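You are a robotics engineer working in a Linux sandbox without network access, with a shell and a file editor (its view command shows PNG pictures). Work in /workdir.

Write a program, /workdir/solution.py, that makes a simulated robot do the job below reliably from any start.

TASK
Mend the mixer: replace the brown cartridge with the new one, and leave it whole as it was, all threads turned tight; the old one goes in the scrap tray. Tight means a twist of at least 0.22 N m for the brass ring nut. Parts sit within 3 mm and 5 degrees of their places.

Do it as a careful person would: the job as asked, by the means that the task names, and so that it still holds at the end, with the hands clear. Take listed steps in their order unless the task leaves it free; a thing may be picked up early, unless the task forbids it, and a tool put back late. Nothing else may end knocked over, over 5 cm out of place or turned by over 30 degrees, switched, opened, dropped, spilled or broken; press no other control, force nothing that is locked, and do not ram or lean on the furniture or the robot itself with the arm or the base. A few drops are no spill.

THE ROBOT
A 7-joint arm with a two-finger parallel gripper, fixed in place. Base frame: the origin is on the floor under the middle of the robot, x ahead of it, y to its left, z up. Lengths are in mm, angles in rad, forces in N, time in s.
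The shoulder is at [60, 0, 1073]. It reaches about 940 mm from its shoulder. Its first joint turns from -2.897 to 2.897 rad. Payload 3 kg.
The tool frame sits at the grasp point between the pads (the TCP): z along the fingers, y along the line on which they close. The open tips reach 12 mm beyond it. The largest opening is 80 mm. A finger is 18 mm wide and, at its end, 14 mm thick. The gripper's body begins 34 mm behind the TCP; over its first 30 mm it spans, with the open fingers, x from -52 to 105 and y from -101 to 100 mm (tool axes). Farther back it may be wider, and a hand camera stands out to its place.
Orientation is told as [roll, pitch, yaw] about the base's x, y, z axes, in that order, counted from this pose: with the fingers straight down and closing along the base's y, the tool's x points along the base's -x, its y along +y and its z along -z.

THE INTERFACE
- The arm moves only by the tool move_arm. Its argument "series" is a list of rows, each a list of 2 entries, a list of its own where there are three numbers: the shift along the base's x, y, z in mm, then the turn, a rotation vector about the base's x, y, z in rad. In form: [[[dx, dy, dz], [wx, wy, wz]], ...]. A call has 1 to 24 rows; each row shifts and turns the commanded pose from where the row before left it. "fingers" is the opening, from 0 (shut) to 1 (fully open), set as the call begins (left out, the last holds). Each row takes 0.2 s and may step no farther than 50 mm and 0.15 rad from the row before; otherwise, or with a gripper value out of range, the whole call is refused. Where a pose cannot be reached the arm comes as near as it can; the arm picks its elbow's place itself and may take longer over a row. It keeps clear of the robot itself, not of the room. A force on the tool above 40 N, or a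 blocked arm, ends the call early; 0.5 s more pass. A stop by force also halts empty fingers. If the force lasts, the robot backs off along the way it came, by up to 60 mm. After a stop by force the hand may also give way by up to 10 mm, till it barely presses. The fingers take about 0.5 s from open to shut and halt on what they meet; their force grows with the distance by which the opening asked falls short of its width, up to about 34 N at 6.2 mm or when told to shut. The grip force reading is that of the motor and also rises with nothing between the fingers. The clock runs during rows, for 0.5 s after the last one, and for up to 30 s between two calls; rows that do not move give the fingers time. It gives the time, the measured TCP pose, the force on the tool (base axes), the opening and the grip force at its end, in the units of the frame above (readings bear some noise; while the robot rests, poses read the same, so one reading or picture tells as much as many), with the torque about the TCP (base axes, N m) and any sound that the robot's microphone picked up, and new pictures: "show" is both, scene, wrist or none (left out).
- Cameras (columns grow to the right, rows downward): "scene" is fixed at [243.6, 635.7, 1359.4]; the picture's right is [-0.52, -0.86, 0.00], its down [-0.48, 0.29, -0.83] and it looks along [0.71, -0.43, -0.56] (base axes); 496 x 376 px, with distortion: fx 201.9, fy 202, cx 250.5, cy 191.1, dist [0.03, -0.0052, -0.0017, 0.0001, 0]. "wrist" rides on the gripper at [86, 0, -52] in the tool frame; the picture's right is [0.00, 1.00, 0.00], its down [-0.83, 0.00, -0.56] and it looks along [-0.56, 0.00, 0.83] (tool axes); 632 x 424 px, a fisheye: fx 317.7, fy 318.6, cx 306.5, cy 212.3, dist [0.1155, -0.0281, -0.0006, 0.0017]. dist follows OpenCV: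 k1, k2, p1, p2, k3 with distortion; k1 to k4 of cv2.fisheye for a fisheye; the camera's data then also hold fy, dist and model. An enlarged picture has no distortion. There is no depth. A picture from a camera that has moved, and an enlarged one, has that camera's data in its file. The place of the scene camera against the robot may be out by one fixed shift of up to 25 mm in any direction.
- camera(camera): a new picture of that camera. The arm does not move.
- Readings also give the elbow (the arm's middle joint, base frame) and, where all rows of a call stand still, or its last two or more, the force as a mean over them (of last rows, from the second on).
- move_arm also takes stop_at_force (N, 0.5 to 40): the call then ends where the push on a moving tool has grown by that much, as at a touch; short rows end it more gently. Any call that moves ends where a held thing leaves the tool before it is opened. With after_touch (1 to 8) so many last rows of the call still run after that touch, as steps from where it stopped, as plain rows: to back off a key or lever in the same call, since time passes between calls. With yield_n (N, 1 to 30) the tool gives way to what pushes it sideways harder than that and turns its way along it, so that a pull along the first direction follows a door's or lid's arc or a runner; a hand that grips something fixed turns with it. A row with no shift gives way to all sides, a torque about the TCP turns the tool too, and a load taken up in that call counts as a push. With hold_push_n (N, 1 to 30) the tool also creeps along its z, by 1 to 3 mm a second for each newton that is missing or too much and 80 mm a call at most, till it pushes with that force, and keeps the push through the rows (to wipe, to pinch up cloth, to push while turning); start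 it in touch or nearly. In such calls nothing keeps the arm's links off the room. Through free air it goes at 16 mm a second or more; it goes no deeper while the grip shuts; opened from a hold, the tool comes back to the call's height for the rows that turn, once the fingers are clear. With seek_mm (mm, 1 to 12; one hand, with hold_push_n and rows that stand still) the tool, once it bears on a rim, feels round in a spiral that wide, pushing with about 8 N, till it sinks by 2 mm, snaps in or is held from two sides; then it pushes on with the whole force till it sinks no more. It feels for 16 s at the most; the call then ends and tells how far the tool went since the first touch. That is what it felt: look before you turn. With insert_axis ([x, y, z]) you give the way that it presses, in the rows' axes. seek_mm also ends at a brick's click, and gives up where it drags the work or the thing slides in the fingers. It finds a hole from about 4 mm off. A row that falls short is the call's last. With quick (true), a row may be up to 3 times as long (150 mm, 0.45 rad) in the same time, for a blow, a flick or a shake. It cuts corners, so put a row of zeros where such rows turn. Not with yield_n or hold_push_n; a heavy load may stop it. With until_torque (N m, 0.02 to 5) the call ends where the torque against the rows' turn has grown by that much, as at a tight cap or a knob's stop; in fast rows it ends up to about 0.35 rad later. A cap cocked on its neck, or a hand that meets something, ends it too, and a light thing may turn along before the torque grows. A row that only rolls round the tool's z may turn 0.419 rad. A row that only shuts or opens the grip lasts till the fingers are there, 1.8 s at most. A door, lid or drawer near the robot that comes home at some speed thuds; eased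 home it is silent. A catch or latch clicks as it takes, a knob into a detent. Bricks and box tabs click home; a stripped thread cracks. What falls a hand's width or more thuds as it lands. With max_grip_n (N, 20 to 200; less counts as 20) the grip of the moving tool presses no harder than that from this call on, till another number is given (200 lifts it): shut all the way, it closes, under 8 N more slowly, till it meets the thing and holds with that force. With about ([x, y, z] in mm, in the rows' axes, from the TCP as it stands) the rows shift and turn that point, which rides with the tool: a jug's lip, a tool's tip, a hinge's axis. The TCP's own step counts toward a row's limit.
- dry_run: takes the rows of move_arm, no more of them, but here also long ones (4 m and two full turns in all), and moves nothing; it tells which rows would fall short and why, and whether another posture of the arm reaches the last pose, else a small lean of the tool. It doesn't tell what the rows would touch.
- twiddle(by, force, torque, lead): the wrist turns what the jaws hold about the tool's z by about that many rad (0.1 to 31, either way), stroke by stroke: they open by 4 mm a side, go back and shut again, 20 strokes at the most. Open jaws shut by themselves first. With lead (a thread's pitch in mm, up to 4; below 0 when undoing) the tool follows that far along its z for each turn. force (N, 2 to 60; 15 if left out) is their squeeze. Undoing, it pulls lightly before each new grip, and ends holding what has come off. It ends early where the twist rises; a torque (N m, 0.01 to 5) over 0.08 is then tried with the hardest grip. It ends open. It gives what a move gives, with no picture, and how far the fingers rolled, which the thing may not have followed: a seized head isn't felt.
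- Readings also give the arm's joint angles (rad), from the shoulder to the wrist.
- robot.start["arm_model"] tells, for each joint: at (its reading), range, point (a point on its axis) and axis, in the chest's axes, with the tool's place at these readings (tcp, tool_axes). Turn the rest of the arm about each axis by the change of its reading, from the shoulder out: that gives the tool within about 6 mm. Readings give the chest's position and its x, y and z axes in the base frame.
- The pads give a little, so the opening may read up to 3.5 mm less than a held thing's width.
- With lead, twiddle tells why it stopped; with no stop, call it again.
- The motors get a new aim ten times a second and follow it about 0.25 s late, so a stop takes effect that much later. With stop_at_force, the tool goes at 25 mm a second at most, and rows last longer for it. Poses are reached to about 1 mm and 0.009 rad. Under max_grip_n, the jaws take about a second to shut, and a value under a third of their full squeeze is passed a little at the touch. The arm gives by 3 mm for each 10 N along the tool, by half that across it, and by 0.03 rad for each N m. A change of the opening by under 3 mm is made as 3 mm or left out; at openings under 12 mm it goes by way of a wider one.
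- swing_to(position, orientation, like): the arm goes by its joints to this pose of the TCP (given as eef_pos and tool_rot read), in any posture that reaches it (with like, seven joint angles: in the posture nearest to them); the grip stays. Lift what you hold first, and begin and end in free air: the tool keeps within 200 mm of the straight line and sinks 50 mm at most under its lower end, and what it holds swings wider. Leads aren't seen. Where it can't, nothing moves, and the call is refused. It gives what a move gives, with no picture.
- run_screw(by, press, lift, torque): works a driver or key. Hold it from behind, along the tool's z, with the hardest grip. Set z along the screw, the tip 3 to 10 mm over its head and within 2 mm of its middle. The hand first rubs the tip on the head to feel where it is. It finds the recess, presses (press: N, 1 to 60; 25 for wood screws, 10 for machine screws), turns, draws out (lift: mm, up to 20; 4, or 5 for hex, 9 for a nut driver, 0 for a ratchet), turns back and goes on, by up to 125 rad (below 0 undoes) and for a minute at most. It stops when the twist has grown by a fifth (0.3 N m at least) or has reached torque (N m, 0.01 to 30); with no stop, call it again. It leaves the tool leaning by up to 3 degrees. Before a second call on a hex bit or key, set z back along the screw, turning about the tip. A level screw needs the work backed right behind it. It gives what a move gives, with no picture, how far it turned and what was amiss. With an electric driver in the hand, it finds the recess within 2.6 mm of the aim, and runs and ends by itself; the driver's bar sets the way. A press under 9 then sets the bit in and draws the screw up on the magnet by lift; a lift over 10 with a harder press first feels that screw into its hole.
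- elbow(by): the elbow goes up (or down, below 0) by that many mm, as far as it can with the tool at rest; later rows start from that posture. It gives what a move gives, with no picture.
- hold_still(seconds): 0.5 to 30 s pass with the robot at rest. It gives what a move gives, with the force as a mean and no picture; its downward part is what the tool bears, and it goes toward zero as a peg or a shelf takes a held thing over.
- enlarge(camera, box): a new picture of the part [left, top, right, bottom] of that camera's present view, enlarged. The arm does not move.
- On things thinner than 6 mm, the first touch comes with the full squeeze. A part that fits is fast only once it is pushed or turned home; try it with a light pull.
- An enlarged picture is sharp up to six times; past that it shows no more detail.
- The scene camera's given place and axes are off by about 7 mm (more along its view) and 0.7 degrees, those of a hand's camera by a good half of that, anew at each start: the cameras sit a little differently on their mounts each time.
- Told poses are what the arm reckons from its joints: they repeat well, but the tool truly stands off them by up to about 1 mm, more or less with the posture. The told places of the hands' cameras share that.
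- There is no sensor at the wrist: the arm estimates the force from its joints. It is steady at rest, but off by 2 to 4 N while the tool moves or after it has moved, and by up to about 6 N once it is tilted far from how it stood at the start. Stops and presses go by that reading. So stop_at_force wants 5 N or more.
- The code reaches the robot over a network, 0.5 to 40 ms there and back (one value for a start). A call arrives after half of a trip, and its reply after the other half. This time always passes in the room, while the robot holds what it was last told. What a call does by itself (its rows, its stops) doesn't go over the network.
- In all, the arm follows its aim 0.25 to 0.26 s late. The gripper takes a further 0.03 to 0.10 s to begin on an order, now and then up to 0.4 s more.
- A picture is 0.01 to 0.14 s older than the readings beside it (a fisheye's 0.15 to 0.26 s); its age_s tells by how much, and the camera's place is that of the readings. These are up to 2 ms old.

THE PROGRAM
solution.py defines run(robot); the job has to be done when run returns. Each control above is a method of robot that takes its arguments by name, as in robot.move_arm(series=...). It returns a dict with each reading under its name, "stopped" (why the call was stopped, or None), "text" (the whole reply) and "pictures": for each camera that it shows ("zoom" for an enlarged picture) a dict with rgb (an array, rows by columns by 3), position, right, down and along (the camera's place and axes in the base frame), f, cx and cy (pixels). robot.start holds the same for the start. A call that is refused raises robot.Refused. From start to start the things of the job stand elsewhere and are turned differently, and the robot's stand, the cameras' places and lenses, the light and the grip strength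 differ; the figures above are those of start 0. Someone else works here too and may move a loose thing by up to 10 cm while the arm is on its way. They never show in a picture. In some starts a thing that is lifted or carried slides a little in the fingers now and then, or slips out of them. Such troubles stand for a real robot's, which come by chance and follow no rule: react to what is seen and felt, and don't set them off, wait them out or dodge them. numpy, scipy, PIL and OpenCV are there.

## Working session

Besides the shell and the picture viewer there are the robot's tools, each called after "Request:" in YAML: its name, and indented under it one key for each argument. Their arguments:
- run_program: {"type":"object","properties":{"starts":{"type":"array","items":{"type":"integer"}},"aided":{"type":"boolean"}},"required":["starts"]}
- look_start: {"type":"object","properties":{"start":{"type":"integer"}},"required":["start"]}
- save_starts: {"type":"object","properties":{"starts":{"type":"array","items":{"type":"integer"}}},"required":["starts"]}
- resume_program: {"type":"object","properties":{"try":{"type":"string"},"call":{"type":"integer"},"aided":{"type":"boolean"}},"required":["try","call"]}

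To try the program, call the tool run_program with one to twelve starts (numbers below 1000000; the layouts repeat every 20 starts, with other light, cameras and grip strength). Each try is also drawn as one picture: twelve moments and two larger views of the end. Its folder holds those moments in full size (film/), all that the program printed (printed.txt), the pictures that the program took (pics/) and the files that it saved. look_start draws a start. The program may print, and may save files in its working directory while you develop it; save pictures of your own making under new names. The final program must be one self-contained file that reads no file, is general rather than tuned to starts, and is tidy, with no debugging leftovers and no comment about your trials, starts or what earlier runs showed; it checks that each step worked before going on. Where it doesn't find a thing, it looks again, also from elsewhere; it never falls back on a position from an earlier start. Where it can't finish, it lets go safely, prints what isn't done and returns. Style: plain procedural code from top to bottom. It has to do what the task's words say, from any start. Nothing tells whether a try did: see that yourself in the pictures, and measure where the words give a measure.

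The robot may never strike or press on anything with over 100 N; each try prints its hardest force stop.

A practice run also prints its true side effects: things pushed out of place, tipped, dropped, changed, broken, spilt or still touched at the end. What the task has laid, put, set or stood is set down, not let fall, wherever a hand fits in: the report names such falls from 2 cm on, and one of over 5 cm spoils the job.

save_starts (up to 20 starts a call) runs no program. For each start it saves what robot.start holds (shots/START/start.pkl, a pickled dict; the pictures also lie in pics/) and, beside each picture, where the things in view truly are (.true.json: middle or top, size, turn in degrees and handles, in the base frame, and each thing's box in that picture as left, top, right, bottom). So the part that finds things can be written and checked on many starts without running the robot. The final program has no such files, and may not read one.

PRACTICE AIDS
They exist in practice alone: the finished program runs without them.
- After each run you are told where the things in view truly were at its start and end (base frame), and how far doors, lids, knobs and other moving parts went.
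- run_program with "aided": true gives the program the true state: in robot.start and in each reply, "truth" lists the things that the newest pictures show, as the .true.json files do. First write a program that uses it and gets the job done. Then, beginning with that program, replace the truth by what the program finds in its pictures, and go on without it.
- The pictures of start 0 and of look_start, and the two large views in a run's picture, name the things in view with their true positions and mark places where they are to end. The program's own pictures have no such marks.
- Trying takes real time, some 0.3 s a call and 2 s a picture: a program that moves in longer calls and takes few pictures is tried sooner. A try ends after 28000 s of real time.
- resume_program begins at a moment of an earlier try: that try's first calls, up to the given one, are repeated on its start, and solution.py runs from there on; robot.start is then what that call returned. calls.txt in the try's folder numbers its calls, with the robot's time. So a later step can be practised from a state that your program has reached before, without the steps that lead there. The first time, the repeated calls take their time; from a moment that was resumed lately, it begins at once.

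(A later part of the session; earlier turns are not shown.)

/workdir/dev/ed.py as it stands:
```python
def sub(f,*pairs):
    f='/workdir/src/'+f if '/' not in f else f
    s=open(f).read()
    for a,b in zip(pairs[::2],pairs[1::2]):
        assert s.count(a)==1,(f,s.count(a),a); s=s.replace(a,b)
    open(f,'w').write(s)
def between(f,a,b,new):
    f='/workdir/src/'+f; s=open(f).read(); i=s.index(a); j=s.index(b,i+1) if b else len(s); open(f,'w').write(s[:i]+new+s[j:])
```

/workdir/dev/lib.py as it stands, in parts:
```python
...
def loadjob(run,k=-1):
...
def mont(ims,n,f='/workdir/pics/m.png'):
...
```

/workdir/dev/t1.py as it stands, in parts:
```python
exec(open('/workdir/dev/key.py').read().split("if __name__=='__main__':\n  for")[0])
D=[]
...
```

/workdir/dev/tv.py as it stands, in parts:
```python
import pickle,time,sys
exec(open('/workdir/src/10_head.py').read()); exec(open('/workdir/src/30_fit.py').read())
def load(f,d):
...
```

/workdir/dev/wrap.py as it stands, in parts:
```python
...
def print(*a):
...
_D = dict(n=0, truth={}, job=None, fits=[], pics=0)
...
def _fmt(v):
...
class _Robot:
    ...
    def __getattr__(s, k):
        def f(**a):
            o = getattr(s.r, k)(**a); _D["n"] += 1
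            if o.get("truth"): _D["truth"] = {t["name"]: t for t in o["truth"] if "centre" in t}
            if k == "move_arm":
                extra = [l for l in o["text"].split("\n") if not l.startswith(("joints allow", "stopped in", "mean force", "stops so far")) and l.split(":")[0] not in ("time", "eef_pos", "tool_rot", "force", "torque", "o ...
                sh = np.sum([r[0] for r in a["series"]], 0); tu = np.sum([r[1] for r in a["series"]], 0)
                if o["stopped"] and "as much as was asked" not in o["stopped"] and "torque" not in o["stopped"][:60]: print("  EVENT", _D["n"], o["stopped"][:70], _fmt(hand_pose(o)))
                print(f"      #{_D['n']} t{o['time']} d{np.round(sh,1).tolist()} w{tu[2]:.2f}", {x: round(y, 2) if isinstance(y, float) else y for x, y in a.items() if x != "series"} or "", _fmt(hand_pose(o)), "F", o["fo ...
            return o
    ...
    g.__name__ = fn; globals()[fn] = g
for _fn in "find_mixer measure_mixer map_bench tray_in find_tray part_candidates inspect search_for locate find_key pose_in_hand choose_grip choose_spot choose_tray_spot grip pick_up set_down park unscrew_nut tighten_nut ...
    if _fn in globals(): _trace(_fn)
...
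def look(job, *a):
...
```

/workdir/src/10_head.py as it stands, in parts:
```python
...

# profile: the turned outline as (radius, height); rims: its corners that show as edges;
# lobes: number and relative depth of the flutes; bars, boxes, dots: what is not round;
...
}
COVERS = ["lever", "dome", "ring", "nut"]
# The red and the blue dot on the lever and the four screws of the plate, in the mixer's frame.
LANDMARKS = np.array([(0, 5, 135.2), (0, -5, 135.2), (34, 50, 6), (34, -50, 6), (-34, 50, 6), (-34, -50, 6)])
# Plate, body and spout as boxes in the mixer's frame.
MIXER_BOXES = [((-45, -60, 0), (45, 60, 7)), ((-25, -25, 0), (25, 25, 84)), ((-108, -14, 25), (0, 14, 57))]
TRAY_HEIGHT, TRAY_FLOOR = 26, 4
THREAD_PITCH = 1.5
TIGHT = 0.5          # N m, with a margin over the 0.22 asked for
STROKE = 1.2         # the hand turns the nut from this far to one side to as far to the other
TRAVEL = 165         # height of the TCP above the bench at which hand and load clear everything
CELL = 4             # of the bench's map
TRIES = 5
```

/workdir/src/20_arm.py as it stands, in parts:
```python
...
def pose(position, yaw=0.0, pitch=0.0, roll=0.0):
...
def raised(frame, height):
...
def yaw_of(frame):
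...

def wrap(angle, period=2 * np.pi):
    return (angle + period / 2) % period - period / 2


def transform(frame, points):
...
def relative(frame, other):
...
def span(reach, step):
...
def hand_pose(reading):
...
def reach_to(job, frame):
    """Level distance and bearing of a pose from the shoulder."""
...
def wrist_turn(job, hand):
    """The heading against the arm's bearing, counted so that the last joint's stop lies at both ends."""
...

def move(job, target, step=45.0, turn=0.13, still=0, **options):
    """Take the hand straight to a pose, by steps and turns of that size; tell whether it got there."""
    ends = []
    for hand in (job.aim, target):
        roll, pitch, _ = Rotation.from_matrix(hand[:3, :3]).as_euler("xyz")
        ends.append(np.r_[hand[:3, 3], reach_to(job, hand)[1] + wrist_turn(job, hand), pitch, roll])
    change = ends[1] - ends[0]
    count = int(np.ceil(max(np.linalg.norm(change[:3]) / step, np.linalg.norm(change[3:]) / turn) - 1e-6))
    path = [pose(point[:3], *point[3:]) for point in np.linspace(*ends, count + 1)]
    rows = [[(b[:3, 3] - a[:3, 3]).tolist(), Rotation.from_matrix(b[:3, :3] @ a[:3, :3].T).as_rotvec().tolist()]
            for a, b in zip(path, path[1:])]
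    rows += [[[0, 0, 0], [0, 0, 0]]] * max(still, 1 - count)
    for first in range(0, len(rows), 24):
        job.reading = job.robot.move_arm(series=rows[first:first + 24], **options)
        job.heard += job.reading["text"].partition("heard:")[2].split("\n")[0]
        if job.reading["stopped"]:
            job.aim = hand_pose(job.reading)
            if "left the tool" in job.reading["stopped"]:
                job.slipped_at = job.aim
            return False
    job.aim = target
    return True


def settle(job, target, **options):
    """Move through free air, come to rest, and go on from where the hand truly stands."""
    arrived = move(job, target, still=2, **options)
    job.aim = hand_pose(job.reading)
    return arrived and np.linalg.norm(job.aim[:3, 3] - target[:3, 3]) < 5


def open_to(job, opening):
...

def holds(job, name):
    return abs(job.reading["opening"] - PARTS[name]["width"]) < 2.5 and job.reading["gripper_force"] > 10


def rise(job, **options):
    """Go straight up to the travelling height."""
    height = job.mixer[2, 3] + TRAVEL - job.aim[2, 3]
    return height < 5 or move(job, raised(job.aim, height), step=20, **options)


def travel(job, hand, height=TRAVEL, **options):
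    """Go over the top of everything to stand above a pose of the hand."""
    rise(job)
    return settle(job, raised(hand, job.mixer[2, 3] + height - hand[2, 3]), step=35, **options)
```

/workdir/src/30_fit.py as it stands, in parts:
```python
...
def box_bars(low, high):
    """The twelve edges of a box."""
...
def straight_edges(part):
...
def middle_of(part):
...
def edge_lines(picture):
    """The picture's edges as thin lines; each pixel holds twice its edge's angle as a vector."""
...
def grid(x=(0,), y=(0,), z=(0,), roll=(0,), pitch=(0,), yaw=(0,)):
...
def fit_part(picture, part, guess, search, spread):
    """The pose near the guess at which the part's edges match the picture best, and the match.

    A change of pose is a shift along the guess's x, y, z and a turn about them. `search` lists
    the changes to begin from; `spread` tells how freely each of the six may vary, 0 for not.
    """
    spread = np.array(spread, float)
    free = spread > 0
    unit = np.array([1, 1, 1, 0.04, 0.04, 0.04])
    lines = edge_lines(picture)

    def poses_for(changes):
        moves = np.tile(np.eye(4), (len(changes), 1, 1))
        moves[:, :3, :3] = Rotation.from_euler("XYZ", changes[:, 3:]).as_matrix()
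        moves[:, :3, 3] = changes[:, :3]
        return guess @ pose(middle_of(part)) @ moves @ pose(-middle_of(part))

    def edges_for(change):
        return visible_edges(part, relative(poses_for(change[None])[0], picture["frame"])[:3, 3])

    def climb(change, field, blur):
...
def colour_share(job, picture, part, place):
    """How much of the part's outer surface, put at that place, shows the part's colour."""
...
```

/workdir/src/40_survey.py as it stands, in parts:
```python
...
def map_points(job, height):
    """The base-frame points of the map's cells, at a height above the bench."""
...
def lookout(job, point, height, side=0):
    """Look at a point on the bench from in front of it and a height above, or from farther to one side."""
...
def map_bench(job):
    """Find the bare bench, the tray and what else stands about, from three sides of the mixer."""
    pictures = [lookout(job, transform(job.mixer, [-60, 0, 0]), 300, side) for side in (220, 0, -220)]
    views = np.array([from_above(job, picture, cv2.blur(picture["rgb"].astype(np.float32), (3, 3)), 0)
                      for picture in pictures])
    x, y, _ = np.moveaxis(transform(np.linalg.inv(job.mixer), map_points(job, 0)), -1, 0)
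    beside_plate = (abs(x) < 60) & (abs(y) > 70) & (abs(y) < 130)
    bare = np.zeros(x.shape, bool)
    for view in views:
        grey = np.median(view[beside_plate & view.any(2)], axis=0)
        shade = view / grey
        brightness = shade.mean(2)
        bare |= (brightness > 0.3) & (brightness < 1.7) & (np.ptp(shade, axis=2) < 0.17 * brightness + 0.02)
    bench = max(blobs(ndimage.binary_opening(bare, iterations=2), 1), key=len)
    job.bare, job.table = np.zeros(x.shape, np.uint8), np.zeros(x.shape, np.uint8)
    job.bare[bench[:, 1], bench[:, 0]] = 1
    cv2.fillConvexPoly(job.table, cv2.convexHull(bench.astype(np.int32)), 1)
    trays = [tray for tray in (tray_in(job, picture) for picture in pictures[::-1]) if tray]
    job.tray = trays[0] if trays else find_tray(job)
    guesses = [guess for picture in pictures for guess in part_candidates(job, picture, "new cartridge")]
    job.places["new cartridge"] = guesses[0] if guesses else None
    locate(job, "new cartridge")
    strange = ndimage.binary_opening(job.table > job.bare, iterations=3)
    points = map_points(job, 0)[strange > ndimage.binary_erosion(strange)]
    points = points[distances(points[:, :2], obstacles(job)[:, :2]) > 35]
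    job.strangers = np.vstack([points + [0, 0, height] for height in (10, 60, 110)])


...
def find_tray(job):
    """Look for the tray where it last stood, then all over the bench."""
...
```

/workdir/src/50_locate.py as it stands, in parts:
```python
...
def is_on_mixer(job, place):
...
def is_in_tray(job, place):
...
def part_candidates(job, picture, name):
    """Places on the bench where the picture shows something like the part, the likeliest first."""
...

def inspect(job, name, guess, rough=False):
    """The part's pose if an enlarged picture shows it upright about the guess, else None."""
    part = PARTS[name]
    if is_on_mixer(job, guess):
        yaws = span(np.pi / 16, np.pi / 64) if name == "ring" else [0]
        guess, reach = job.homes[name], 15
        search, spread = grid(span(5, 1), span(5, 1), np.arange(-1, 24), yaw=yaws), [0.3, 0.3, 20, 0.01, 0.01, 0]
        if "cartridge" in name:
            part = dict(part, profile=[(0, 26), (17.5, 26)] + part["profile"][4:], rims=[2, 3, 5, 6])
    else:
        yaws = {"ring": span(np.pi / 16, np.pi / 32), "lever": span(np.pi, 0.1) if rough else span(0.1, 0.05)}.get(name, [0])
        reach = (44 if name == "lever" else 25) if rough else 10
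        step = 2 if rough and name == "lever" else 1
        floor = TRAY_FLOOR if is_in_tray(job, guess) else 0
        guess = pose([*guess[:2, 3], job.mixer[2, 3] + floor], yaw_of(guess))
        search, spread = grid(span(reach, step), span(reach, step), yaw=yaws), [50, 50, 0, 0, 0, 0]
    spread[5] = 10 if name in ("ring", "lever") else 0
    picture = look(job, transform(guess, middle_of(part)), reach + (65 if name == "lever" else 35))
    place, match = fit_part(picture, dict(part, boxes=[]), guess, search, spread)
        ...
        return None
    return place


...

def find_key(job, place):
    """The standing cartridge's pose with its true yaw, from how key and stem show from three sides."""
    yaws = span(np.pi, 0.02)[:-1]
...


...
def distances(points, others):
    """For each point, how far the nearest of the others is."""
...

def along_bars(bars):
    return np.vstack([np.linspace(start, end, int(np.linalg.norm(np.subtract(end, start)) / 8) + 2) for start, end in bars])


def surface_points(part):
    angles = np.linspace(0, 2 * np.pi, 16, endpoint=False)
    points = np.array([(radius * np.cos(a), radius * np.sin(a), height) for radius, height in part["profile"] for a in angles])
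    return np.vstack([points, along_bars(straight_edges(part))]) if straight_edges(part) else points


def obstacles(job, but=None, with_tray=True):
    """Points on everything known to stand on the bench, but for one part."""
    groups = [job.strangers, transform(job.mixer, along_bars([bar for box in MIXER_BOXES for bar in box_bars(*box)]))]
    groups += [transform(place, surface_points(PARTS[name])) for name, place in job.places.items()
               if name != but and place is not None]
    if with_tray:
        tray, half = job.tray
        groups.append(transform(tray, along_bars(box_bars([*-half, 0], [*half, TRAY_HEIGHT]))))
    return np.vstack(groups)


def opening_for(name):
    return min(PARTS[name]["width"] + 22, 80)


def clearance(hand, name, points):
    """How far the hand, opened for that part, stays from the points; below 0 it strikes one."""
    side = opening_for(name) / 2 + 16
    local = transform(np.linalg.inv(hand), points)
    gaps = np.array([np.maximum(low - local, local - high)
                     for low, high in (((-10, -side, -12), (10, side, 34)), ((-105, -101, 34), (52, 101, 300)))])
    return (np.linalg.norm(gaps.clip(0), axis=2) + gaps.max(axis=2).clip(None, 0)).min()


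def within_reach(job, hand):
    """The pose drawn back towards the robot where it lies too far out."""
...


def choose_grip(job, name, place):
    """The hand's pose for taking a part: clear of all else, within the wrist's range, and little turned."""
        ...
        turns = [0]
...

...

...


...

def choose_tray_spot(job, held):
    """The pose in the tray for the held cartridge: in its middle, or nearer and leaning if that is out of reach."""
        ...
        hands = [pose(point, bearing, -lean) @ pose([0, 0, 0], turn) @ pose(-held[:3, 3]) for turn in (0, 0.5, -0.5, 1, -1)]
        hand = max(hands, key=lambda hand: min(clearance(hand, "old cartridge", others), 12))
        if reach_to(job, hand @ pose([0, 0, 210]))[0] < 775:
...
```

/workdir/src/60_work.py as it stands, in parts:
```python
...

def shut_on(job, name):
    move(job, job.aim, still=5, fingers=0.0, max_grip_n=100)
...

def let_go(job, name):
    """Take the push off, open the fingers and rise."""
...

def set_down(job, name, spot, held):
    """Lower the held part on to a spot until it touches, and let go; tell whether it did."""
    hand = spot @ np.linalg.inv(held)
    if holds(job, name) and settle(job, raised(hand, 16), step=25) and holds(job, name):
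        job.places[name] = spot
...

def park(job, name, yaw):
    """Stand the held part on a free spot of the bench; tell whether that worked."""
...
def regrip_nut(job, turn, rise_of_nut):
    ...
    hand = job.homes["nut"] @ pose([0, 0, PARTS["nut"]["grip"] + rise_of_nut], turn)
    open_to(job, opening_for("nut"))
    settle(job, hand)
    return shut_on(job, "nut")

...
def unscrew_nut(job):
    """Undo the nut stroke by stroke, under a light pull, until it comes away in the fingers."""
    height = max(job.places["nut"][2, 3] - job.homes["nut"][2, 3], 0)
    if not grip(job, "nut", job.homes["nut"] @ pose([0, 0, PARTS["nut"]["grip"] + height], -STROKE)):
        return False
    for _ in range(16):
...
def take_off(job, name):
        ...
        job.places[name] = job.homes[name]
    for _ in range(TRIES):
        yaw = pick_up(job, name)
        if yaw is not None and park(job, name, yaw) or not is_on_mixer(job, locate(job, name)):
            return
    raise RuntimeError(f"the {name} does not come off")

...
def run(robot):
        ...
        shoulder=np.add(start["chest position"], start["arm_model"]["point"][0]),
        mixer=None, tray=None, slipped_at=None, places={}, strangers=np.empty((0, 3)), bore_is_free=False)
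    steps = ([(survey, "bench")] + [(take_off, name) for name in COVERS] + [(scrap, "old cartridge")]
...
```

View /tmp/m.png

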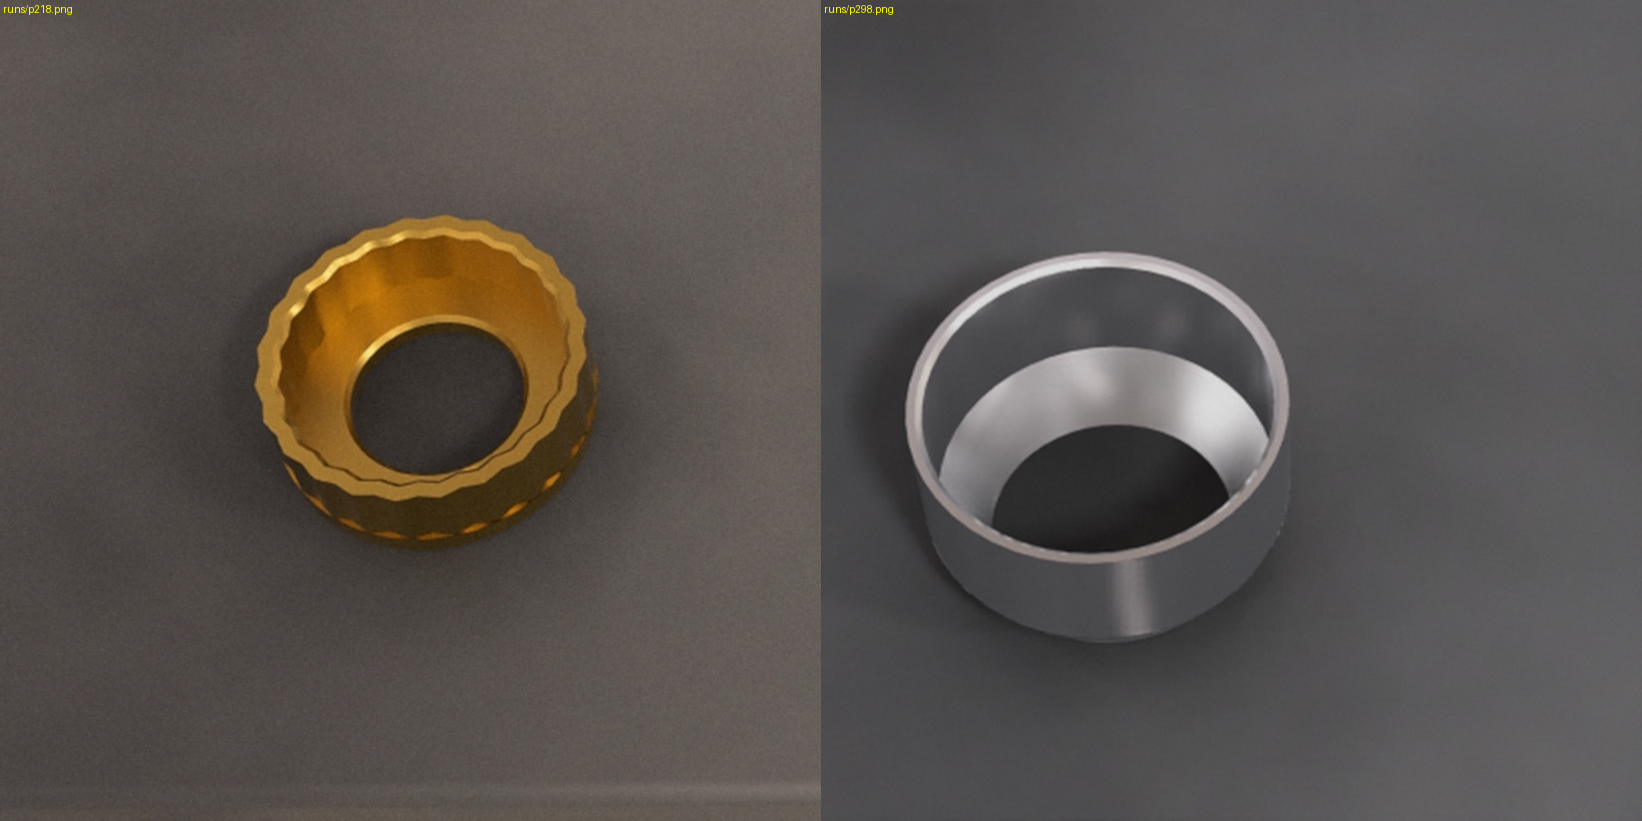

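```bash
cd /workdir && cat > /tmp/e1.py <<'E'
import sys; sys.path.insert(0,'/workdir/dev')
from ed import *
between('10_head.py','# profile: the turned','COVERS =','''# profile: the turned outline as (radius, height); rims: its corners that show as edges, and
# inner_rims: those that show once it has fallen; lobes: number and relative depth of the flutes;
# bars, boxes, dots: what is not round; symmetry: how often in a turn it is the same, 0 if round;
# seat: the underside above the bench when fitted; slack: how far above that it rests unpressed;
# grip, width: the TCP above the underside and the opening that holds it there;
# waist, girth: the same for a leaning hand; falls: the (roll, pitch) at which it can lie;
# steady: the tilt from which it drops back upright.
UPSIDE_DOWN, ON_ITS_SIDE = (np.pi, 0), (np.pi / 2, 0)
CARTRIDGE = dict(
    profile=[(0, 0), (17.2, 0.6), (17.2, 5.6), (17.6, 5.6), (17.5, 30.4), (17.0, 31.4), (12.5, 31.4),
             (12.5, 46.0), (11.55, 47.1), (0, 47.1)],
    rims=[1, 3, 4, 5, 7, 8], inner_rims=[], symmetry=1,
    boxes=[((-4.8, -4.8, 47), (4.8, 4.8, 68.5)), ((17.4, -2.9, 1.5), (20, 2.9, 25.5))],
    seat=58, slack=16, grip=60, width=9.9, waist=24, girth=35.5, falls=[ON_ITS_SIDE], steady=0.25)
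PARTS = {
    "lever": dict(
        profile=[(0, 0), (20.2, 0), (20.5, 20.0), (20.4, 24.0), (12.0, 26.3), (0, 27.0)],
        rims=[1, 3], inner_rims=[], symmetry=1, colour="chrome", dots=[(0, 5, 27.2), (0, -5, 27.2)],
        bars=[((-24, 10, 23.2), (-73, 10, 29.0)), ((-24, -10, 23.2), (-73, -10, 29.0)),
              ((-76.5, -8, 30.0), (-76.5, 8, 30.0))],
        seat=108, slack=4, grip=20, width=40.5, waist=6, girth=40.5,
        falls=[(np.pi, 0.04), (np.pi / 2, -0.14), (-np.pi / 2, -0.14)], steady=0.7),
    "dome": dict(
        profile=[(24.5, 0.4), (26.3, 0.4), (26.55, 20.3), (20.4, 31.85), (17.8, 31.85), (24.5, 18.0)],
        rims=[1, 2, 3, 4], inner_rims=[0, 5], symmetry=0, colour="chrome",
        seat=74, slack=4, grip=19, width=51.3, waist=17, girth=51.3,
        falls=[UPSIDE_DOWN, ON_ITS_SIDE, (2.06, 0)], steady=0.7),
    "ring": dict(
        profile=[(13.3, 0.5), (16.6, 0.5), (16.6, 10.1), (13.3, 10.6)],
        rims=[1, 2, 3], inner_rims=[0], lobes=(16, 0.025), symmetry=16, colour="red",
        seat=92, slack=2, grip=14, width=32.7, waist=13, girth=32.7, falls=[ON_ITS_SIDE], steady=0.7),
    "nut": dict(
        profile=[(20.8, 0.7), (23.8, 0.7), (24.0, 16.0), (23.5, 16.7), (12.95, 16.7), (12.95, 13.5),
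                 (20.8, 13.5)],
        rims=[1, 2, 3, 4], inner_rims=[0, 5], symmetry=0, colour="brass",
        seat=76, slack=7, grip=17.5, width=47.3, waist=16, girth=47.3,
        falls=[UPSIDE_DOWN, ON_ITS_SIDE], steady=0.7),
    "old cartridge": dict(CARTRIDGE, colour="brown"),
    "new cartridge": dict(CARTRIDGE, colour="blue"),
}
''')
between('10_head.py','# Plate, body and spout','THREAD_PITCH','''# The mixer without its parts: the round body, the plate and the spout.
PLATE = (45, 60, 7)
MIXER = dict(profile=[(25, 7), (25, 76), (20, 84)], boxes=[((-45, -60, 0), PLATE), ((-108, -14, 25), (-20, 14, 57))])
TRAY_HEIGHT, TRAY_FLOOR = 26, 4
LEAFLET_SLOPE = 0.65
''')
sub('10_head.py','''CELL = 4             # of the bench's map
TRIES = 5''','''LEANS = (-0.61, 0.91)   # between these the hand's body stays above its fingertips
CELL = 4             # of the bench's map
TRIES = 10''')

sub('20_arm.py','''def wrap(''','''def is_upright(frame):
    return frame[2, 2] > np.cos(0.1)


def wrap(''')
between('20_arm.py','def move(','def settle(','''def rows_to(job, target, step, turn):
    """The rows that take the hand straight to a pose by steps and turns of at most that size."""
    ends = []
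    for hand in (job.aim, target):
        roll, pitch, _ = Rotation.from_matrix(hand[:3, :3]).as_euler("xyz")
        ends.append(np.r_[hand[:3, 3], reach_to(job, hand)[1] + wrist_turn(job, hand), pitch, roll])
    change = ends[1] - ends[0]
    count = int(np.ceil(max(np.linalg.norm(change[:3]) / step, np.linalg.norm(change[3:]) / turn) - 1e-6))
    path = [pose(point[:3], *point[3:]) for point in np.linspace(*ends, count + 1)]
    return [[(b[:3, 3] - a[:3, 3]).tolist(), Rotation.from_matrix(b[:3, :3] @ a[:3, :3].T).as_rotvec().tolist()]
            for a, b in zip(path, path[1:])]


def can_reach(job, hand):
    level = pose(hand[:3, 3], yaw_of(hand))
    rows = rows_to(job, level, 100, 0.5) + [[[0, 0, 0], Rotation.from_matrix(hand[:3, :3] @ level[:3, :3].T).as_rotvec().tolist()]]
    return "would fall short" not in job.robot.dry_run(series=rows)


def move(job, target, step=45.0, turn=0.13, still=0, **options):
    """Take the hand straight to a pose and rest there for so many rows; tell whether it got there."""
    rows = rows_to(job, target, step, turn)
    rows += [[[0, 0, 0], [0, 0, 0]]] * max(still, 1 - len(rows))
    for first in range(0, len(rows), 24):
        job.reading = job.robot.move_arm(series=rows[first:first + 24], **options)
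        job.heard += job.reading["text"].partition("heard:")[2].split("\\n")[0]
        if job.reading["stopped"] or "out of reach" in job.reading["text"]:
            job.aim = hand_pose(job.reading)
            if "left the tool" in (job.reading["stopped"] or ""):
                job.slipped_at = job.aim
            return False
    job.aim = target
    return True


''')
between('20_arm.py','def holds(','def rise(','''def holds(job):
    return abs(job.reading["opening"] - job.width) < 2.8 and job.reading["gripper_force"] > 10


''')
between('20_arm.py','def travel(',None,'''def travel(job, hand, height=TRAVEL, **options):
    """Go over the top of everything, with the fingers down on the way, to stand above a pose of the hand."""
    rise(job)
    above = raised(hand, job.mixer[2, 3] + height - hand[2, 3])
    for end in (job.aim, above):
        if end[2, 2] < np.cos(0.25):
            move(job, pose(end[:3, 3], yaw_of(end)), step=35)
    return settle(job, above, step=35, **options)


''')

sub('30_fit.py','''    A change of pose is a shift along the guess's x, y, z and a turn about them. `search` lists
    the changes to begin from; `spread` tells how freely each of the six may vary, 0 for not.
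''','''    A change of pose is a shift along and a turn about level axes at the part's middle, headed
    as the guess is. `search` lists the changes to begin from; `spread` tells how freely each of
    the six may vary, 0 for not at all.
''','''    lines = edge_lines(picture)

    def poses_for''','''    lines = edge_lines(picture)
    pivot = pose(transform(guess, middle_of(part)), yaw_of(guess))

    def poses_for''','''guess @ pose(middle_of(part)) @ moves @ pose(-middle_of(part))''','''pivot @ moves @ relative(pivot, guess)''')

sub('40_survey.py','''    job.strangers = np.vstack([points + [0, 0, height] for height in (10, 60, 110)])''',
'''    job.leaflet = np.vstack([points + job.mixer[:3, :3] @ [LEAFLET_SLOPE, 0, 1] * height
                             for height in range(10, 270, 25)])''','''    strange = ndimage.binary_opening(job.table > job.bare, iterations=3)
    points = map_points(job, 0)[strange > ndimage.binary_erosion(strange)]''','''    covered = ndimage.binary_opening(job.table > job.bare, iterations=3)
    points = map_points(job, 0)[covered > ndimage.binary_erosion(covered)][::2]''',
'the tray and what else stands about','the tray, the new cartridge and the leaflet')

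between('50_locate.py','def inspect(','def find_key(','''def resting(part, roll, pitch):
    """The part's pose when it lies at that roll and pitch with its middle above the origin."""
    turned = pose([0, 0, 0], 0, pitch, roll)
    lowest = transform(turned, surface_points(part))[:, 2].min()
    return pose([*-transform(turned, middle_of(part))[:2], -lowest]) @ turned


def ways_to_lie(job, name, guess, reach):
    """For each way in which the part can rest about the guess: its shape, a pose, and the changes to try."""
    part = dict(PARTS[name], boxes=[])
    all_round = span(np.pi, 0.1)
    yaws = {"ring": span(np.pi / 16, np.pi / 32), "lever": all_round}.get(name, [0])
    if is_on_mixer(job, guess):
        if "cartridge" in name:
            part = dict(part, profile=[(0, 26), (17.5, 26)] + part["profile"][4:], rims=[2, 3, 5, 6])
        yaws = span(0.1, 0.1) if name == "lever" else yaws
        yield part, job.homes[name], grid(span(5, 1), span(5, 1), np.arange(-1, 33), yaw=yaws), [0.3, 0.3, 20, 0.01, 0.01]
        return
    middle = transform(guess, middle_of(part))
    on_plate = np.all(abs(relative(job.mixer, pose(middle))[:2, 3]) < PLATE[:2])
    height = PLATE[2] if on_plate else TRAY_FLOOR if is_in_tray(job, pose(middle)) else 0
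    floor = pose([*middle[:2], job.mixer[2, 3] + height], yaw_of(guess))
    for fall in [None] + part["falls"]:
        turns = yaws if fall in (None, UPSIDE_DOWN) else all_round
        shifts = span(reach, 1 if len(turns) * reach < 700 else 2)
        shape = dict(part, rims=part["rims"] + part["inner_rims"]) if fall else part
        yield shape, floor @ resting(part, *fall) if fall else floor, grid(shifts, shifts, yaw=turns), [50, 50, 0, 0, 0]


def inspect(job, name, guess, rough=False):
    """The part's pose if an enlarged picture shows it about the guess, else None."""
    reach = (44 if name == "lever" else 25) if rough else 15 if is_on_mixer(job, guess) else 10
    picture = look(job, transform(guess, middle_of(PARTS[name])), reach + (65 if name == "lever" else 35))
    fits = []
    for shape, start, search, spread in ways_to_lie(job, name, guess, reach):
        turning = [10 * search[:, 5].any()]
        fits.append((*fit_part(picture, shape, start, search, spread + turning), shape, turning))
        if fits[-1][1] > 0.6:
            break
    else:
        askew = grid(span(6, 2), span(6, 2), span(8, 4), span(0.4, 0.1), span(0.4, 0.1))
        for place, _, shape, turning in fits.copy():
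            place, match = fit_part(picture, shape, place, askew, [9, 9, 9, 0.3, 0.3] + turning)
            fits.append((place, match - 0.08, shape, turning))
    place, match, shape, _ = max(fits, key=lambda fit: fit[1])
    least = job.homes[name] if is_on_mixer(job, guess) else job.mixer
    sunk = least[2, 3] - transform(place, surface_points(PARTS[name]))[:, 2].min()
    if match < 0.36 or sunk > 3 or colour_share(job, picture, shape, place) < 0.3:
        return None
    return place


def inspect_from_above(job, name, guess, rough=False):
    """Inspect a place from the travelling height, from a side on which the mixer does not hide it."""
    x, y, _ = relative(job.mixer, guess)[:3, 3]
    turn = np.clip(np.arctan2(-y, -x), -1.5, 1.5) if np.hypot(x, y) < 100 and not is_on_mixer(job, guess) else 0
    travel(job, within_reach(job, pose(guess[:3, 3], yaw_of(job.mixer) + turn)), fingers=1.0)
    return inspect(job, name, guess, rough)


def search_for(job, name):
    """Search for a part round where it was last, then all over the bench, then close by the mixer."""
    last = job.mixer if job.places[name] is None else job.places[name]
    for point, height, side in ((last, 260, 0), (job.mixer, 280, 160), (job.mixer, 280, -160),
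                                (job.mixer, 300, 380), (job.mixer, 300, -380)):
        for guess in part_candidates(job, lookout(job, point[:3, 3], height, side), name)[:4]:
            rough = inspect(job, name, guess, rough=True)
            place = None if rough is None else inspect_from_above(job, name, rough)
            if place is not None:
                return place
            if rough is not None:
                break
    guesses = [job.mixer @ pose([0, 0, 0], turn) @ pose([58, 0, 0]) for turn in span(2.6, 0.74)]
    for guess in sorted(guesses, key=lambda guess: np.linalg.norm(relative(last, guess)[:2, 3])):
        place = inspect_from_above(job, name, guess, rough=True)
        if place is not None:
            return place
    return None


def locate(job, name):
    """Look where the part was last, search for it if it is gone, and note where it is."""
    open_to(job, 80)
    slipped = job.slipped_at is not None
    if slipped:
        below = pose([*job.slipped_at[:2, 3], job.mixer[2, 3]], yaw_of(job.slipped_at))
        job.places[name] = job.homes[name] if is_on_mixer(job, job.slipped_at) else below
        job.slipped_at = None
    place = None if job.places[name] is None else inspect_from_above(job, name, job.places[name], slipped)
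    if place is None:
        place = search_for(job, name)
    if place is None and (name != "new cartridge" or job.bore_is_free):
        place = inspect_from_above(job, name, job.homes[name])
    if place is None:
        raise RuntimeError(f"the {name} was not found")
    job.places[name] = place
    return place


''')
between('50_locate.py','def along_bars(','def within_reach(','''def along_bars(bars):
    return np.vstack([np.linspace(start, end, int(np.linalg.norm(np.subtract(end, start)) / 8) + 2)
                      for start, end in bars])


def surface_points(part):
    outline = along_bars(zip(part["profile"], part["profile"][1:]))
    angles = np.linspace(0, 2 * np.pi, 16, endpoint=False)
    points = np.array([(radius * np.cos(a), radius * np.sin(a), height) for radius, height in outline for a in angles])
    return np.vstack([points, along_bars(straight_edges(part))]) if straight_edges(part) else points


def obstacles(job, but=None, with_tray=True):
    """Points on everything known to stand on the bench, but for one part."""
    groups = [job.leaflet, transform(job.mixer, surface_points(MIXER))]
    groups += [transform(place, surface_points(PARTS[name])) for name, place in job.places.items()
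               if name != but and place is not None]
    if with_tray:
        tray, half = job.tray
        groups.append(transform(tray, along_bars(box_bars([*-half, 0], [*half, TRAY_HEIGHT]))))
    return np.vstack(groups)


def clearance(hand, opening, points):
    """How far the fingers and the body of the opened hand stay from the points; below 0 they strike one."""
    local = transform(np.linalg.inv(hand), points)
    local[:, 1] = abs(local[:, 1])
    boxes = ((-10, opening / 2, -12), (10, opening / 2 + 16, 34)), ((-105, -101, 34), (52, 101, 300))
    gaps = np.array([np.maximum(low - local, local - high) for low, high in boxes])
    return (np.linalg.norm(gaps.clip(0), axis=2) + gaps.max(axis=2).clip(None, 0)).min()


''')
between('50_locate.py','def choose_grip(','def choose_tray_spot(','''def room_for(job, hand, opening, others):
    """The clearance of a grip; none beyond the wrist's range or where the same grip has missed before."""
    missed = any(np.linalg.norm(relative(hand, other)[:3, 3]) < 6 and abs(relative(hand, other)[1, 1]) > 0.93
                 for other in job.missed_grips)
    return clearance(hand, opening, others) if -1.95 < wrist_turn(job, hand) < 3.5 and not missed else -99


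def choose_grip(job, name, place):
    """The hand's pose for taking an upright part, clear of all else and little turned; None if it is hemmed in."""
    part, others = PARTS[name], obstacles(job, but=name)
    if is_on_mixer(job, place):
        return pose(place[:3, 3], yaw_of(place)) @ pose([0, 0, part["grip"]])
    if "cartridge" in name:
        turns = np.pi / 2 * np.array([0, -1, 1] if name == "new cartridge" else [0, -1, 1, 2])
    else:
        turns = span(0.7, 0.1) if name == "lever" else span(np.pi, np.pi / 16)
    hands = [pose(place[:3, 3], yaw_of(place) + turn) @ pose([0, 0, part["grip"]]) for turn in turns]
    rooms = [room_for(job, hand, part["width"] + PLAY, others) for hand in hands]
    merits = [min(room, 15) - 3 * abs(yaw_of(relative(job.mixer, hand))) - 99 * (room < 3)
              for hand, room in zip(hands, rooms)]
    return hands[np.argmax(merits)] if max(rooms) >= 3 else None


def righting_lean(part, held):
    """The hand's lean at which the held part comes nearest to upright and will rest so, and its tilt then."""
    slant = np.arctan2(held[0, 2], held[2, 2])
    for goal in (0, np.pi / 2, -np.pi / 2, np.pi):
        lean = np.clip(wrap(goal - slant), *LEANS)
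        if abs(wrap(lean + slant - goal)) < (0.1 if goal else part["steady"]):
            break
    return lean, abs(wrap(lean + slant))


def choose_leaning_grip(job, name, place):
    """The hand's pose for taking a part by its waist, so that it can be turned far towards upright."""
    part, others = PARTS[name], obstacles(job, but=name)
    own, opening = transform(place, surface_points(part)), part["girth"] + PLAY / 2
    across = [heading for heading in span(np.pi, np.pi / 32) if abs(pose([0, 0, 0], heading)[:3, 1] @ place[:3, 2]) < 0.06]
    if name == "lever" and place[2, 2] < -0.7:
        across = yaw_of(place) + np.array([-np.pi / 2, np.pi / 2])
    choices = []
    for heading in across:
        for lean in np.linspace(*LEANS, 11):
            hand = pose(transform(place, [0, 0, part["waist"]]), heading, lean)
            hand[2, 3] = max(hand[2, 3], own[:, 2].min() + 14 + 4 * abs(lean))
            if clearance(hand, opening, own) > 1:
                tilt = righting_lean(part, relative(hand, place))[1]
                merit = 2 * min(room_for(job, hand, opening, others), 5) - 4 * tilt - abs(lean)
                choices.append((merit - 0.3 * abs(wrist_turn(job, hand)), hand))
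    for _, hand in sorted(choices, key=lambda choice: -choice[0])[:40]:
        if can_reach(job, hand):
            return hand
    raise RuntimeError(f"the {name} lies out of the hand's reach")


def choose_spot(job, name, leans=()):
    """The nearest place on the bare bench with room for the part and for the hand, also at those leans."""
    part, others = PARTS[name], obstacles(job, but=name)
    room = ndimage.distance_transform_edt(np.pad(job.bare, 1))[1:-1, 1:-1] * CELL
    cells, nearest_other = KDTree(map_points(job, 0)[..., :2].reshape(-1, 2)), KDTree(others[:, :2])
    offsets = sorted(((x, y, 0) for x in span(240, 20) for y in span(480, 20)),
                     key=lambda offset: np.linalg.norm(offset) + 2 * max(offset[0], 0))
    for margin in (1.6, 1.0, 0.6, 0.3)[0 if leans else 1:]:
        for offset in offsets:
            spot = job.mixer @ pose(offset)
            distance, bearing = reach_to(job, spot)
            outline = transform(spot, surface_points(part)[::3])[:, :2]
            hands = [raised(spot, part["grip"])] + [raised(pose(spot[:3, 3], bearing + np.pi / 2, lean), 20) for lean in leans]
            if (330 < distance < 700 + 80 * (1 - margin)
                    and room.flat[cells.query(outline)[1]].min() > 40 * margin
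                    and nearest_other.query(outline)[0].min() > 50 * margin
                    and min(clearance(hand, part["width"] + PLAY, others) for hand in hands) > 18 * min(margin, 1)):
                return spot
    raise RuntimeError(f"there is no room on the bench for the {name}")


''')
sub('50_locate.py','''clearance(hand, "old cartridge", others)''','''clearance(hand, CARTRIDGE["width"] + PLAY, others)''')
sub('10_head.py','LEANS = (','PLAY = 22            # the fingers open this much wider than what they take\nLEANS = (')

between('60_work.py','def shut_on(','def park(','''def shut(job):
    move(job, job.aim, still=5, fingers=0.0, max_grip_n=100)
    return holds(job)


def grip(job, name, hand, width, play=PLAY):
    """Bring the open fingers down round a part of that width and shut them; tell whether they hold it."""
    job.load, job.width, job.play = name, width, play
    travel(job, hand, fingers=(width + play) / 80)
    settle(job, raised(hand, 40), step=25)
    if move(job, hand, step=5, still=1, stop_at_force=12) and shut(job):
        return True
    job.missed_grips.append(hand)
    return False


def lift(job, slow_part):
    return move(job, raised(job.aim, slow_part), step=3) and rise(job) and holds(job)


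def let_go(job):
    """Take the push off, open the fingers and rise."""
    if job.reading["force"][2] > 6:
        move(job, raised(job.aim, job.reading["force"][2] / 2.5), step=5)
    open_to(job, job.width + job.play)
    rise(job)


def set_down(job, name, spot, held):
    """Lower the held part on to a spot until it touches, and let go; tell whether it rests there."""
    hand, rests = spot @ np.linalg.inv(held), False
    if holds(job):
        settle(job, raised(hand, 16), step=25)
    if holds(job):
        job.places[name] = spot
        if move(job, raised(hand, -12), step=2.5, stop_at_force=7) and holds(job):
            raise RuntimeError(f"there is nothing to stand the {name} on")
        rests = holds(job) and abs(job.aim[2, 3] - hand[2, 3]) < 6
    let_go(job)
    return rests


def set_right(job, name):
    """Move a fallen or hemmed-in part into the open, and turn it towards upright as far as the hand can lean."""
    part, place = PARTS[name], job.places[name]
    hand = choose_leaning_grip(job, name, place)
    held = relative(hand, place)
    if not (grip(job, name, hand, part["girth"], PLAY / 2) and lift(job, 20)):
        let_go(job)
        return
    point = choose_spot(job, name, LEANS)
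    spot = pose(point[:3, 3], reach_to(job, point)[1] + np.pi / 2, righting_lean(part, held)[0]) @ held
    spot = raised(spot, point[2, 3] - transform(spot, surface_points(part))[:, 2].min())
    travel(job, spot @ np.linalg.inv(held))
    set_down(job, name, spot, held)


def check_neighbours(job, name):
    """Look again at the loose parts that lie close to this one, as it may have pushed them."""
    own = transform(job.places[name], surface_points(PARTS[name]))
    for other, place in job.places.items():
        if other != name and not is_on_mixer(job, place):
            if distances(own, transform(place, surface_points(PARTS[other]))).min() < 20:
                locate(job, other)


def pick_up(job, name):
    """Lift the upright part and return its yaw against the hand; None if that failed or it had to be set right."""
    check_neighbours(job, name)
    part, place = PARTS[name], job.places[name]
    on_mixer = is_on_mixer(job, place)
    if "cartridge" in name and is_upright(place) and not on_mixer:
        place = find_key(job, place)
    hand = choose_grip(job, name, place) if is_upright(place) else None
    if hand is None:
        set_right(job, name)
        return None
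    taken = unscrew_nut(job) if name == "nut" and on_mixer else grip(job, name, hand, part["width"])
    if taken and lift(job, 28 if on_mixer else 12):
        yaw = wrap(yaw_of(place) - yaw_of(hand))
        return 0.0 if not part["symmetry"] else yaw if abs(yaw) < 1.7 else wrap(yaw, 2 * np.pi / part["symmetry"])
    let_go(job)
    return None


''')
s=open('/workdir/src/60_work.py').read()
import re
s=re.sub(r'holds\(job, (name|"nut")\)','holds(job)',s); s=s.replace('let_go(job, name)','let_go(job)').replace('shut_on(job, "nut")','shut(job)')
open('/workdir/src/60_work.py','w').write(s)
sub('60_work.py','open_to(job, opening_for("nut"))','open_to(job, job.width + job.play)',
'''    if not grip(job, "nut", job.homes["nut"] @ pose([0, 0, PARTS["nut"]["grip"] + height], -STROKE)):
''','''    hand = job.homes["nut"] @ pose([0, 0, PARTS["nut"]["grip"] + height], -STROKE)
    if not grip(job, "nut", hand, PARTS["nut"]["width"]):
''','''        if yaw is not None and park(job, name, yaw) or not is_on_mixer(job, locate(job, name)):
            return
''','''        if yaw is not None and park(job, name, yaw):
            return
        place = locate(job, name)
        if is_upright(place) and not is_on_mixer(job, place) and not is_in_tray(job, place):
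            return
''','''    for _ in range(TRIES):
        yaw = pick_up(job, name)
        if yaw is not None:
            job.bore_is_free = True
''','''    for attempt in range(TRIES):
        yaw, was_set_down = pick_up(job, name), False
        if yaw is not None:
            job.bore_is_free = True
''','''                set_down(job, name, spot, held)
                job.tray = find_tray(job)
        if is_in_tray(job, locate(job, name)):
''','''                was_set_down = set_down(job, name, spot, held)
                job.tray = find_tray(job)
        if is_in_tray(job, locate(job, name)) and (was_set_down or attempt > 3):
''','''    held = [name for name in job.places if holds(job)]
    try:
        if held and rise(job, stop_at_force=15):
            park(job, held[0], 0.0)
''','''    try:
        if holds(job) and rise(job, stop_at_force=15):
            park(job, job.load, 0.0)
''','''        mixer=None, tray=None, slipped_at=None, places={}, strangers=np.empty((0, 3)), bore_is_free=False)''',
'''        mixer=None, tray=None, leaflet=np.empty((0, 3)), places={}, bore_is_free=False,
        load=None, width=np.inf, play=PLAY, slipped_at=None, missed_grips=[])''')
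E
python /tmp/e1.py && dev/build.sh dev && grep -n "opening_for\|strangers\|MIXER_BOXES" src/*.py; grep -rh "out of reach" runs/02[0-5]*/log.txt | cut -c1-330 | head -8
```

```text
1250 solution.py
      #55 t117.9 d[0.7, 0.3, -94.5] w0.00 {'stop_at_force': 6} <[-60.3, 330.3, 32.7] [-30.0, -0.2, 117.4]> F [0.7, 3.3, 1.6] Tz 0.07 o 48.0 0.1  ['out of reach, approached as far as the arm can: row 21 (row 21: joint 6 at its end (1 is at the shoulder); short by 5.0 mm and 0.0 rad)']
      #56 t119.1 d[0.1, 0.0, -15.7] w0.00 {'stop_at_force': 6} <[-59.8, 330.7, 29.3] [-29.6, -0.1, 117.5]> F [1.0, 3.3, 2.0] Tz 0.15 o 48.0 0.1 STOP stopped in row 3: the force on the tool changed by as much as was asked; the commanded pos ['out of reach, approached as far as the arm can: row 2 (row 2: joint 6 at its end (1 is a
      #5 t3.2 d[630, 0, -280] w0.00  <[860.4, -85.7, 922.3] [-0.1, 0.0, -0.1]> F [0.3, 1.4, 1.8] Tz 0.01 o 79.9 0.0  ['out of reach, approached as far as the arm can: row 10 (row 10: the arm is stretched; short by 50.0 mm and 0.0 rad)']
```

```bash
cd /workdir && cat > /tmp/e2.py <<'E'
import sys; sys.path.insert(0,'/workdir/dev')
from ed import *
sub('20_arm.py','def rows_to(job, target, step, turn):','def rows_between(job, start, target, step, turn):',
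'take the hand straight to a pose by steps','take the hand straight from pose to pose by steps','for hand in (job.aim, target):','for hand in (start, target):',
'rows = rows_to(job, target, step, turn)','rows = rows_between(job, job.aim, target, step, turn)')
between('20_arm.py','def can_reach(','def move(','''def can_reach(job, hand):
    level = levelled(hand)
    rows = rows_between(job, job.aim, level, 100, 0.5) + rows_between(job, level, hand, 100, 0.5)
    return "would fall short" not in job.robot.dry_run(series=rows)


''')
sub('20_arm.py','def is_upright(','''def levelled(frame):
    return pose(frame[:3, 3], yaw_of(frame))


def is_upright(''','move(job, pose(end[:3, 3], yaw_of(end)), step=35)','move(job, levelled(end), step=35)')
sub('50_locate.py','return pose(place[:3, 3], yaw_of(place)) @ pose([0, 0, part["grip"]])','return raised(levelled(place), part["grip"])',
'hands = [pose(place[:3, 3], yaw_of(place) + turn) @ pose([0, 0, part["grip"]]) for turn in turns]','hands = [levelled(place) @ pose([0, 0, part["grip"]], turn) for turn in turns]')
sub('/workdir/dev/wrap.py','choose_grip choose_spot','choose_grip choose_leaning_grip can_reach set_right choose_spot',
'''            if k == "move_arm":''','''            if k == "dry_run" and "would fall short" in o: print("      dry", o["text"][:200].replace("\\n", " | "))
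            if k == "move_arm":''')
E
python /tmp/e2.py
cat > dev/x_drop.py <<'E'


_rng = {}
_DROP = dict(p=0.6, names=None, most=1, tilt=(0.6, 1.6), t=(0.3, 1.0))
_travel0 = travel
def travel(job, hand, *a, **k):
    if "r" not in _rng: _rng["r"] = np.random.default_rng(int(job.lens["rgb"].astype(int).sum()) + _DROP.get("seed", 0)); _rng["n"] = {}
    r = _rng["r"]
    key = (job.load, job.bore_is_free)
    if (holds(job) and job.play == PLAY and np.linalg.norm(hand[:2, 3] - job.aim[:2, 3]) > 50 and _rng["n"].get(key, 0) < _DROP["most"]
            and (not _DROP["names"] or job.load in _DROP["names"])):
        _rng["n"][key] = _rng["n"].get(key, 0) + 1
        if r.random() < _DROP["p"]:
            rise(job)
            t = r.uniform(*_DROP["t"]); t = t if is_on_mixer(job, job.aim) else 1.1 - t
            p = job.aim[:3, 3] + np.r_[t * (hand[:2, 3] - job.aim[:2, 3]), 0]
            mid = pose(p, yaw_of(job.aim)); move(job, mid)
            lean = r.uniform(*_DROP["tilt"])
            move(job, raised(mid, 25))
            if job.load == "lever" and r.random() < 0.7: move(job, raised(mid, 60)); tilted = pose(p + [0, 0, 60], yaw_of(mid), 0, r.choice([-1, 1]) * lean)
            else: tilted = pose(p + [0, 0, 25], reach_to(job, mid)[1] + r.choice([-1.57, 1.57]), lean); move(job, levelled(tilted))
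            move(job, tilted)
            move(job, job.aim, still=3, fingers=1.0); move(job, levelled(job.aim)); move(job, mid, fingers=0.0, still=3)
            job.slipped_at = mid
            print("  EVENT", _D["n"], "DROP left the tool", job.load, _fmt(mid), f"lean {lean:.2f}")
            return False
    return _travel0(job, hand, *a, **k)
E
cat > dev/t_grips.py <<'E'
exec(open('/workdir/dev/lib.py').read())
import re
def upgrade(job):
    if hasattr(job,'strangers'):
        pts=job.strangers[:len(job.strangers)//3][::2]-[0,0,10]
        job.leaflet=np.vstack([pts+job.mixer[:3,:3]@[LEAFLET_SLOPE,0,1]*h for h in range(10,270,25)])
    job.missed_grips=[]; return job
if __name__=='__main__':
  for run in sorted(glob.glob('runs/02[23]_*')):
    job=upgrade(loadjob(run,4)); out=[]
    L=open(run+'/log.txt').read(); m=re.search(r'find_key\(.*-> <\[.*\] \[.*, (.*)\]>',L)
    for name in COVERS+['new cartridge']:
        place=job.places[name]
        if name=='new cartridge' and m: place=pose(place[:3,3],yaw_of(job.mixer)+np.radians(float(m.group(1))))
        h=choose_grip(job,name,place)
        out.append(None if h is None else (round(clearance(h,PARTS[name]['width']+PLAY,obstacles(job,name))),round(np.degrees(yaw_of(relative(job.mixer,h))))))
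    t=time.time(); s=choose_spot(job,'nut',LEANS)
    print(run[5:],out,'lean spot',relative(job.mixer,s)[:2,3].round(),round(reach_to(job,s)[0]),round(time.time()-t,1))
E
OMP_NUM_THREADS=1 python dev/t_grips.py; nproc
```

```text
2Traceback (most recent call last):
  File "/workdir/dev/t_grips.py", line 17, in <module>
    t=time.time(); s=choose_spot(job,'nut',LEANS)
                     ~~~~~~~~~~~^^^^^^^^^^^^^^^^^
  File "<string>", line 879, in choose_spot
RuntimeError: there is no room on the bench for the nut
```

```bash
cd /workdir && cat > /tmp/t.py <<'E'
exec(open('/workdir/dev/t_grips.py').read().split("if __name__")[0])
ims=[]
for run in sorted(glob.glob('runs/02[23]_*')):
    job=upgrade(loadjob(run,4))
    im=np.dstack([job.table*60+job.bare*100]*3).astype(np.uint8)
    P=map_points(job,0); d=np.hypot(P[...,0]-job.shoulder[0],P[...,1]-job.shoulder[1])
    for r in (330,650,750): im[abs(d-r)<2.5]=(255,100,0)
    o=transform(np.linalg.inv(job.mixer),obstacles(job))
    for x,y,z in o:
        i,j=int((y+640)/4),int((x+400)/4)
        if 0<=i<im.shape[0] and 0<=j<im.shape[1] and z<140: im[i,j]=(0,int(255-z*1.5),255)
    im=np.ascontiguousarray(im.transpose(1,0,2)[::-1,::-1]); cv2.putText(im,run[-2:],(2,14),0,.5,(0,255,0),1); ims.append(im)
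mont(ims,4,'/tmp/m.png')
E
python /tmp/t.py
```

```text
(no output)
```

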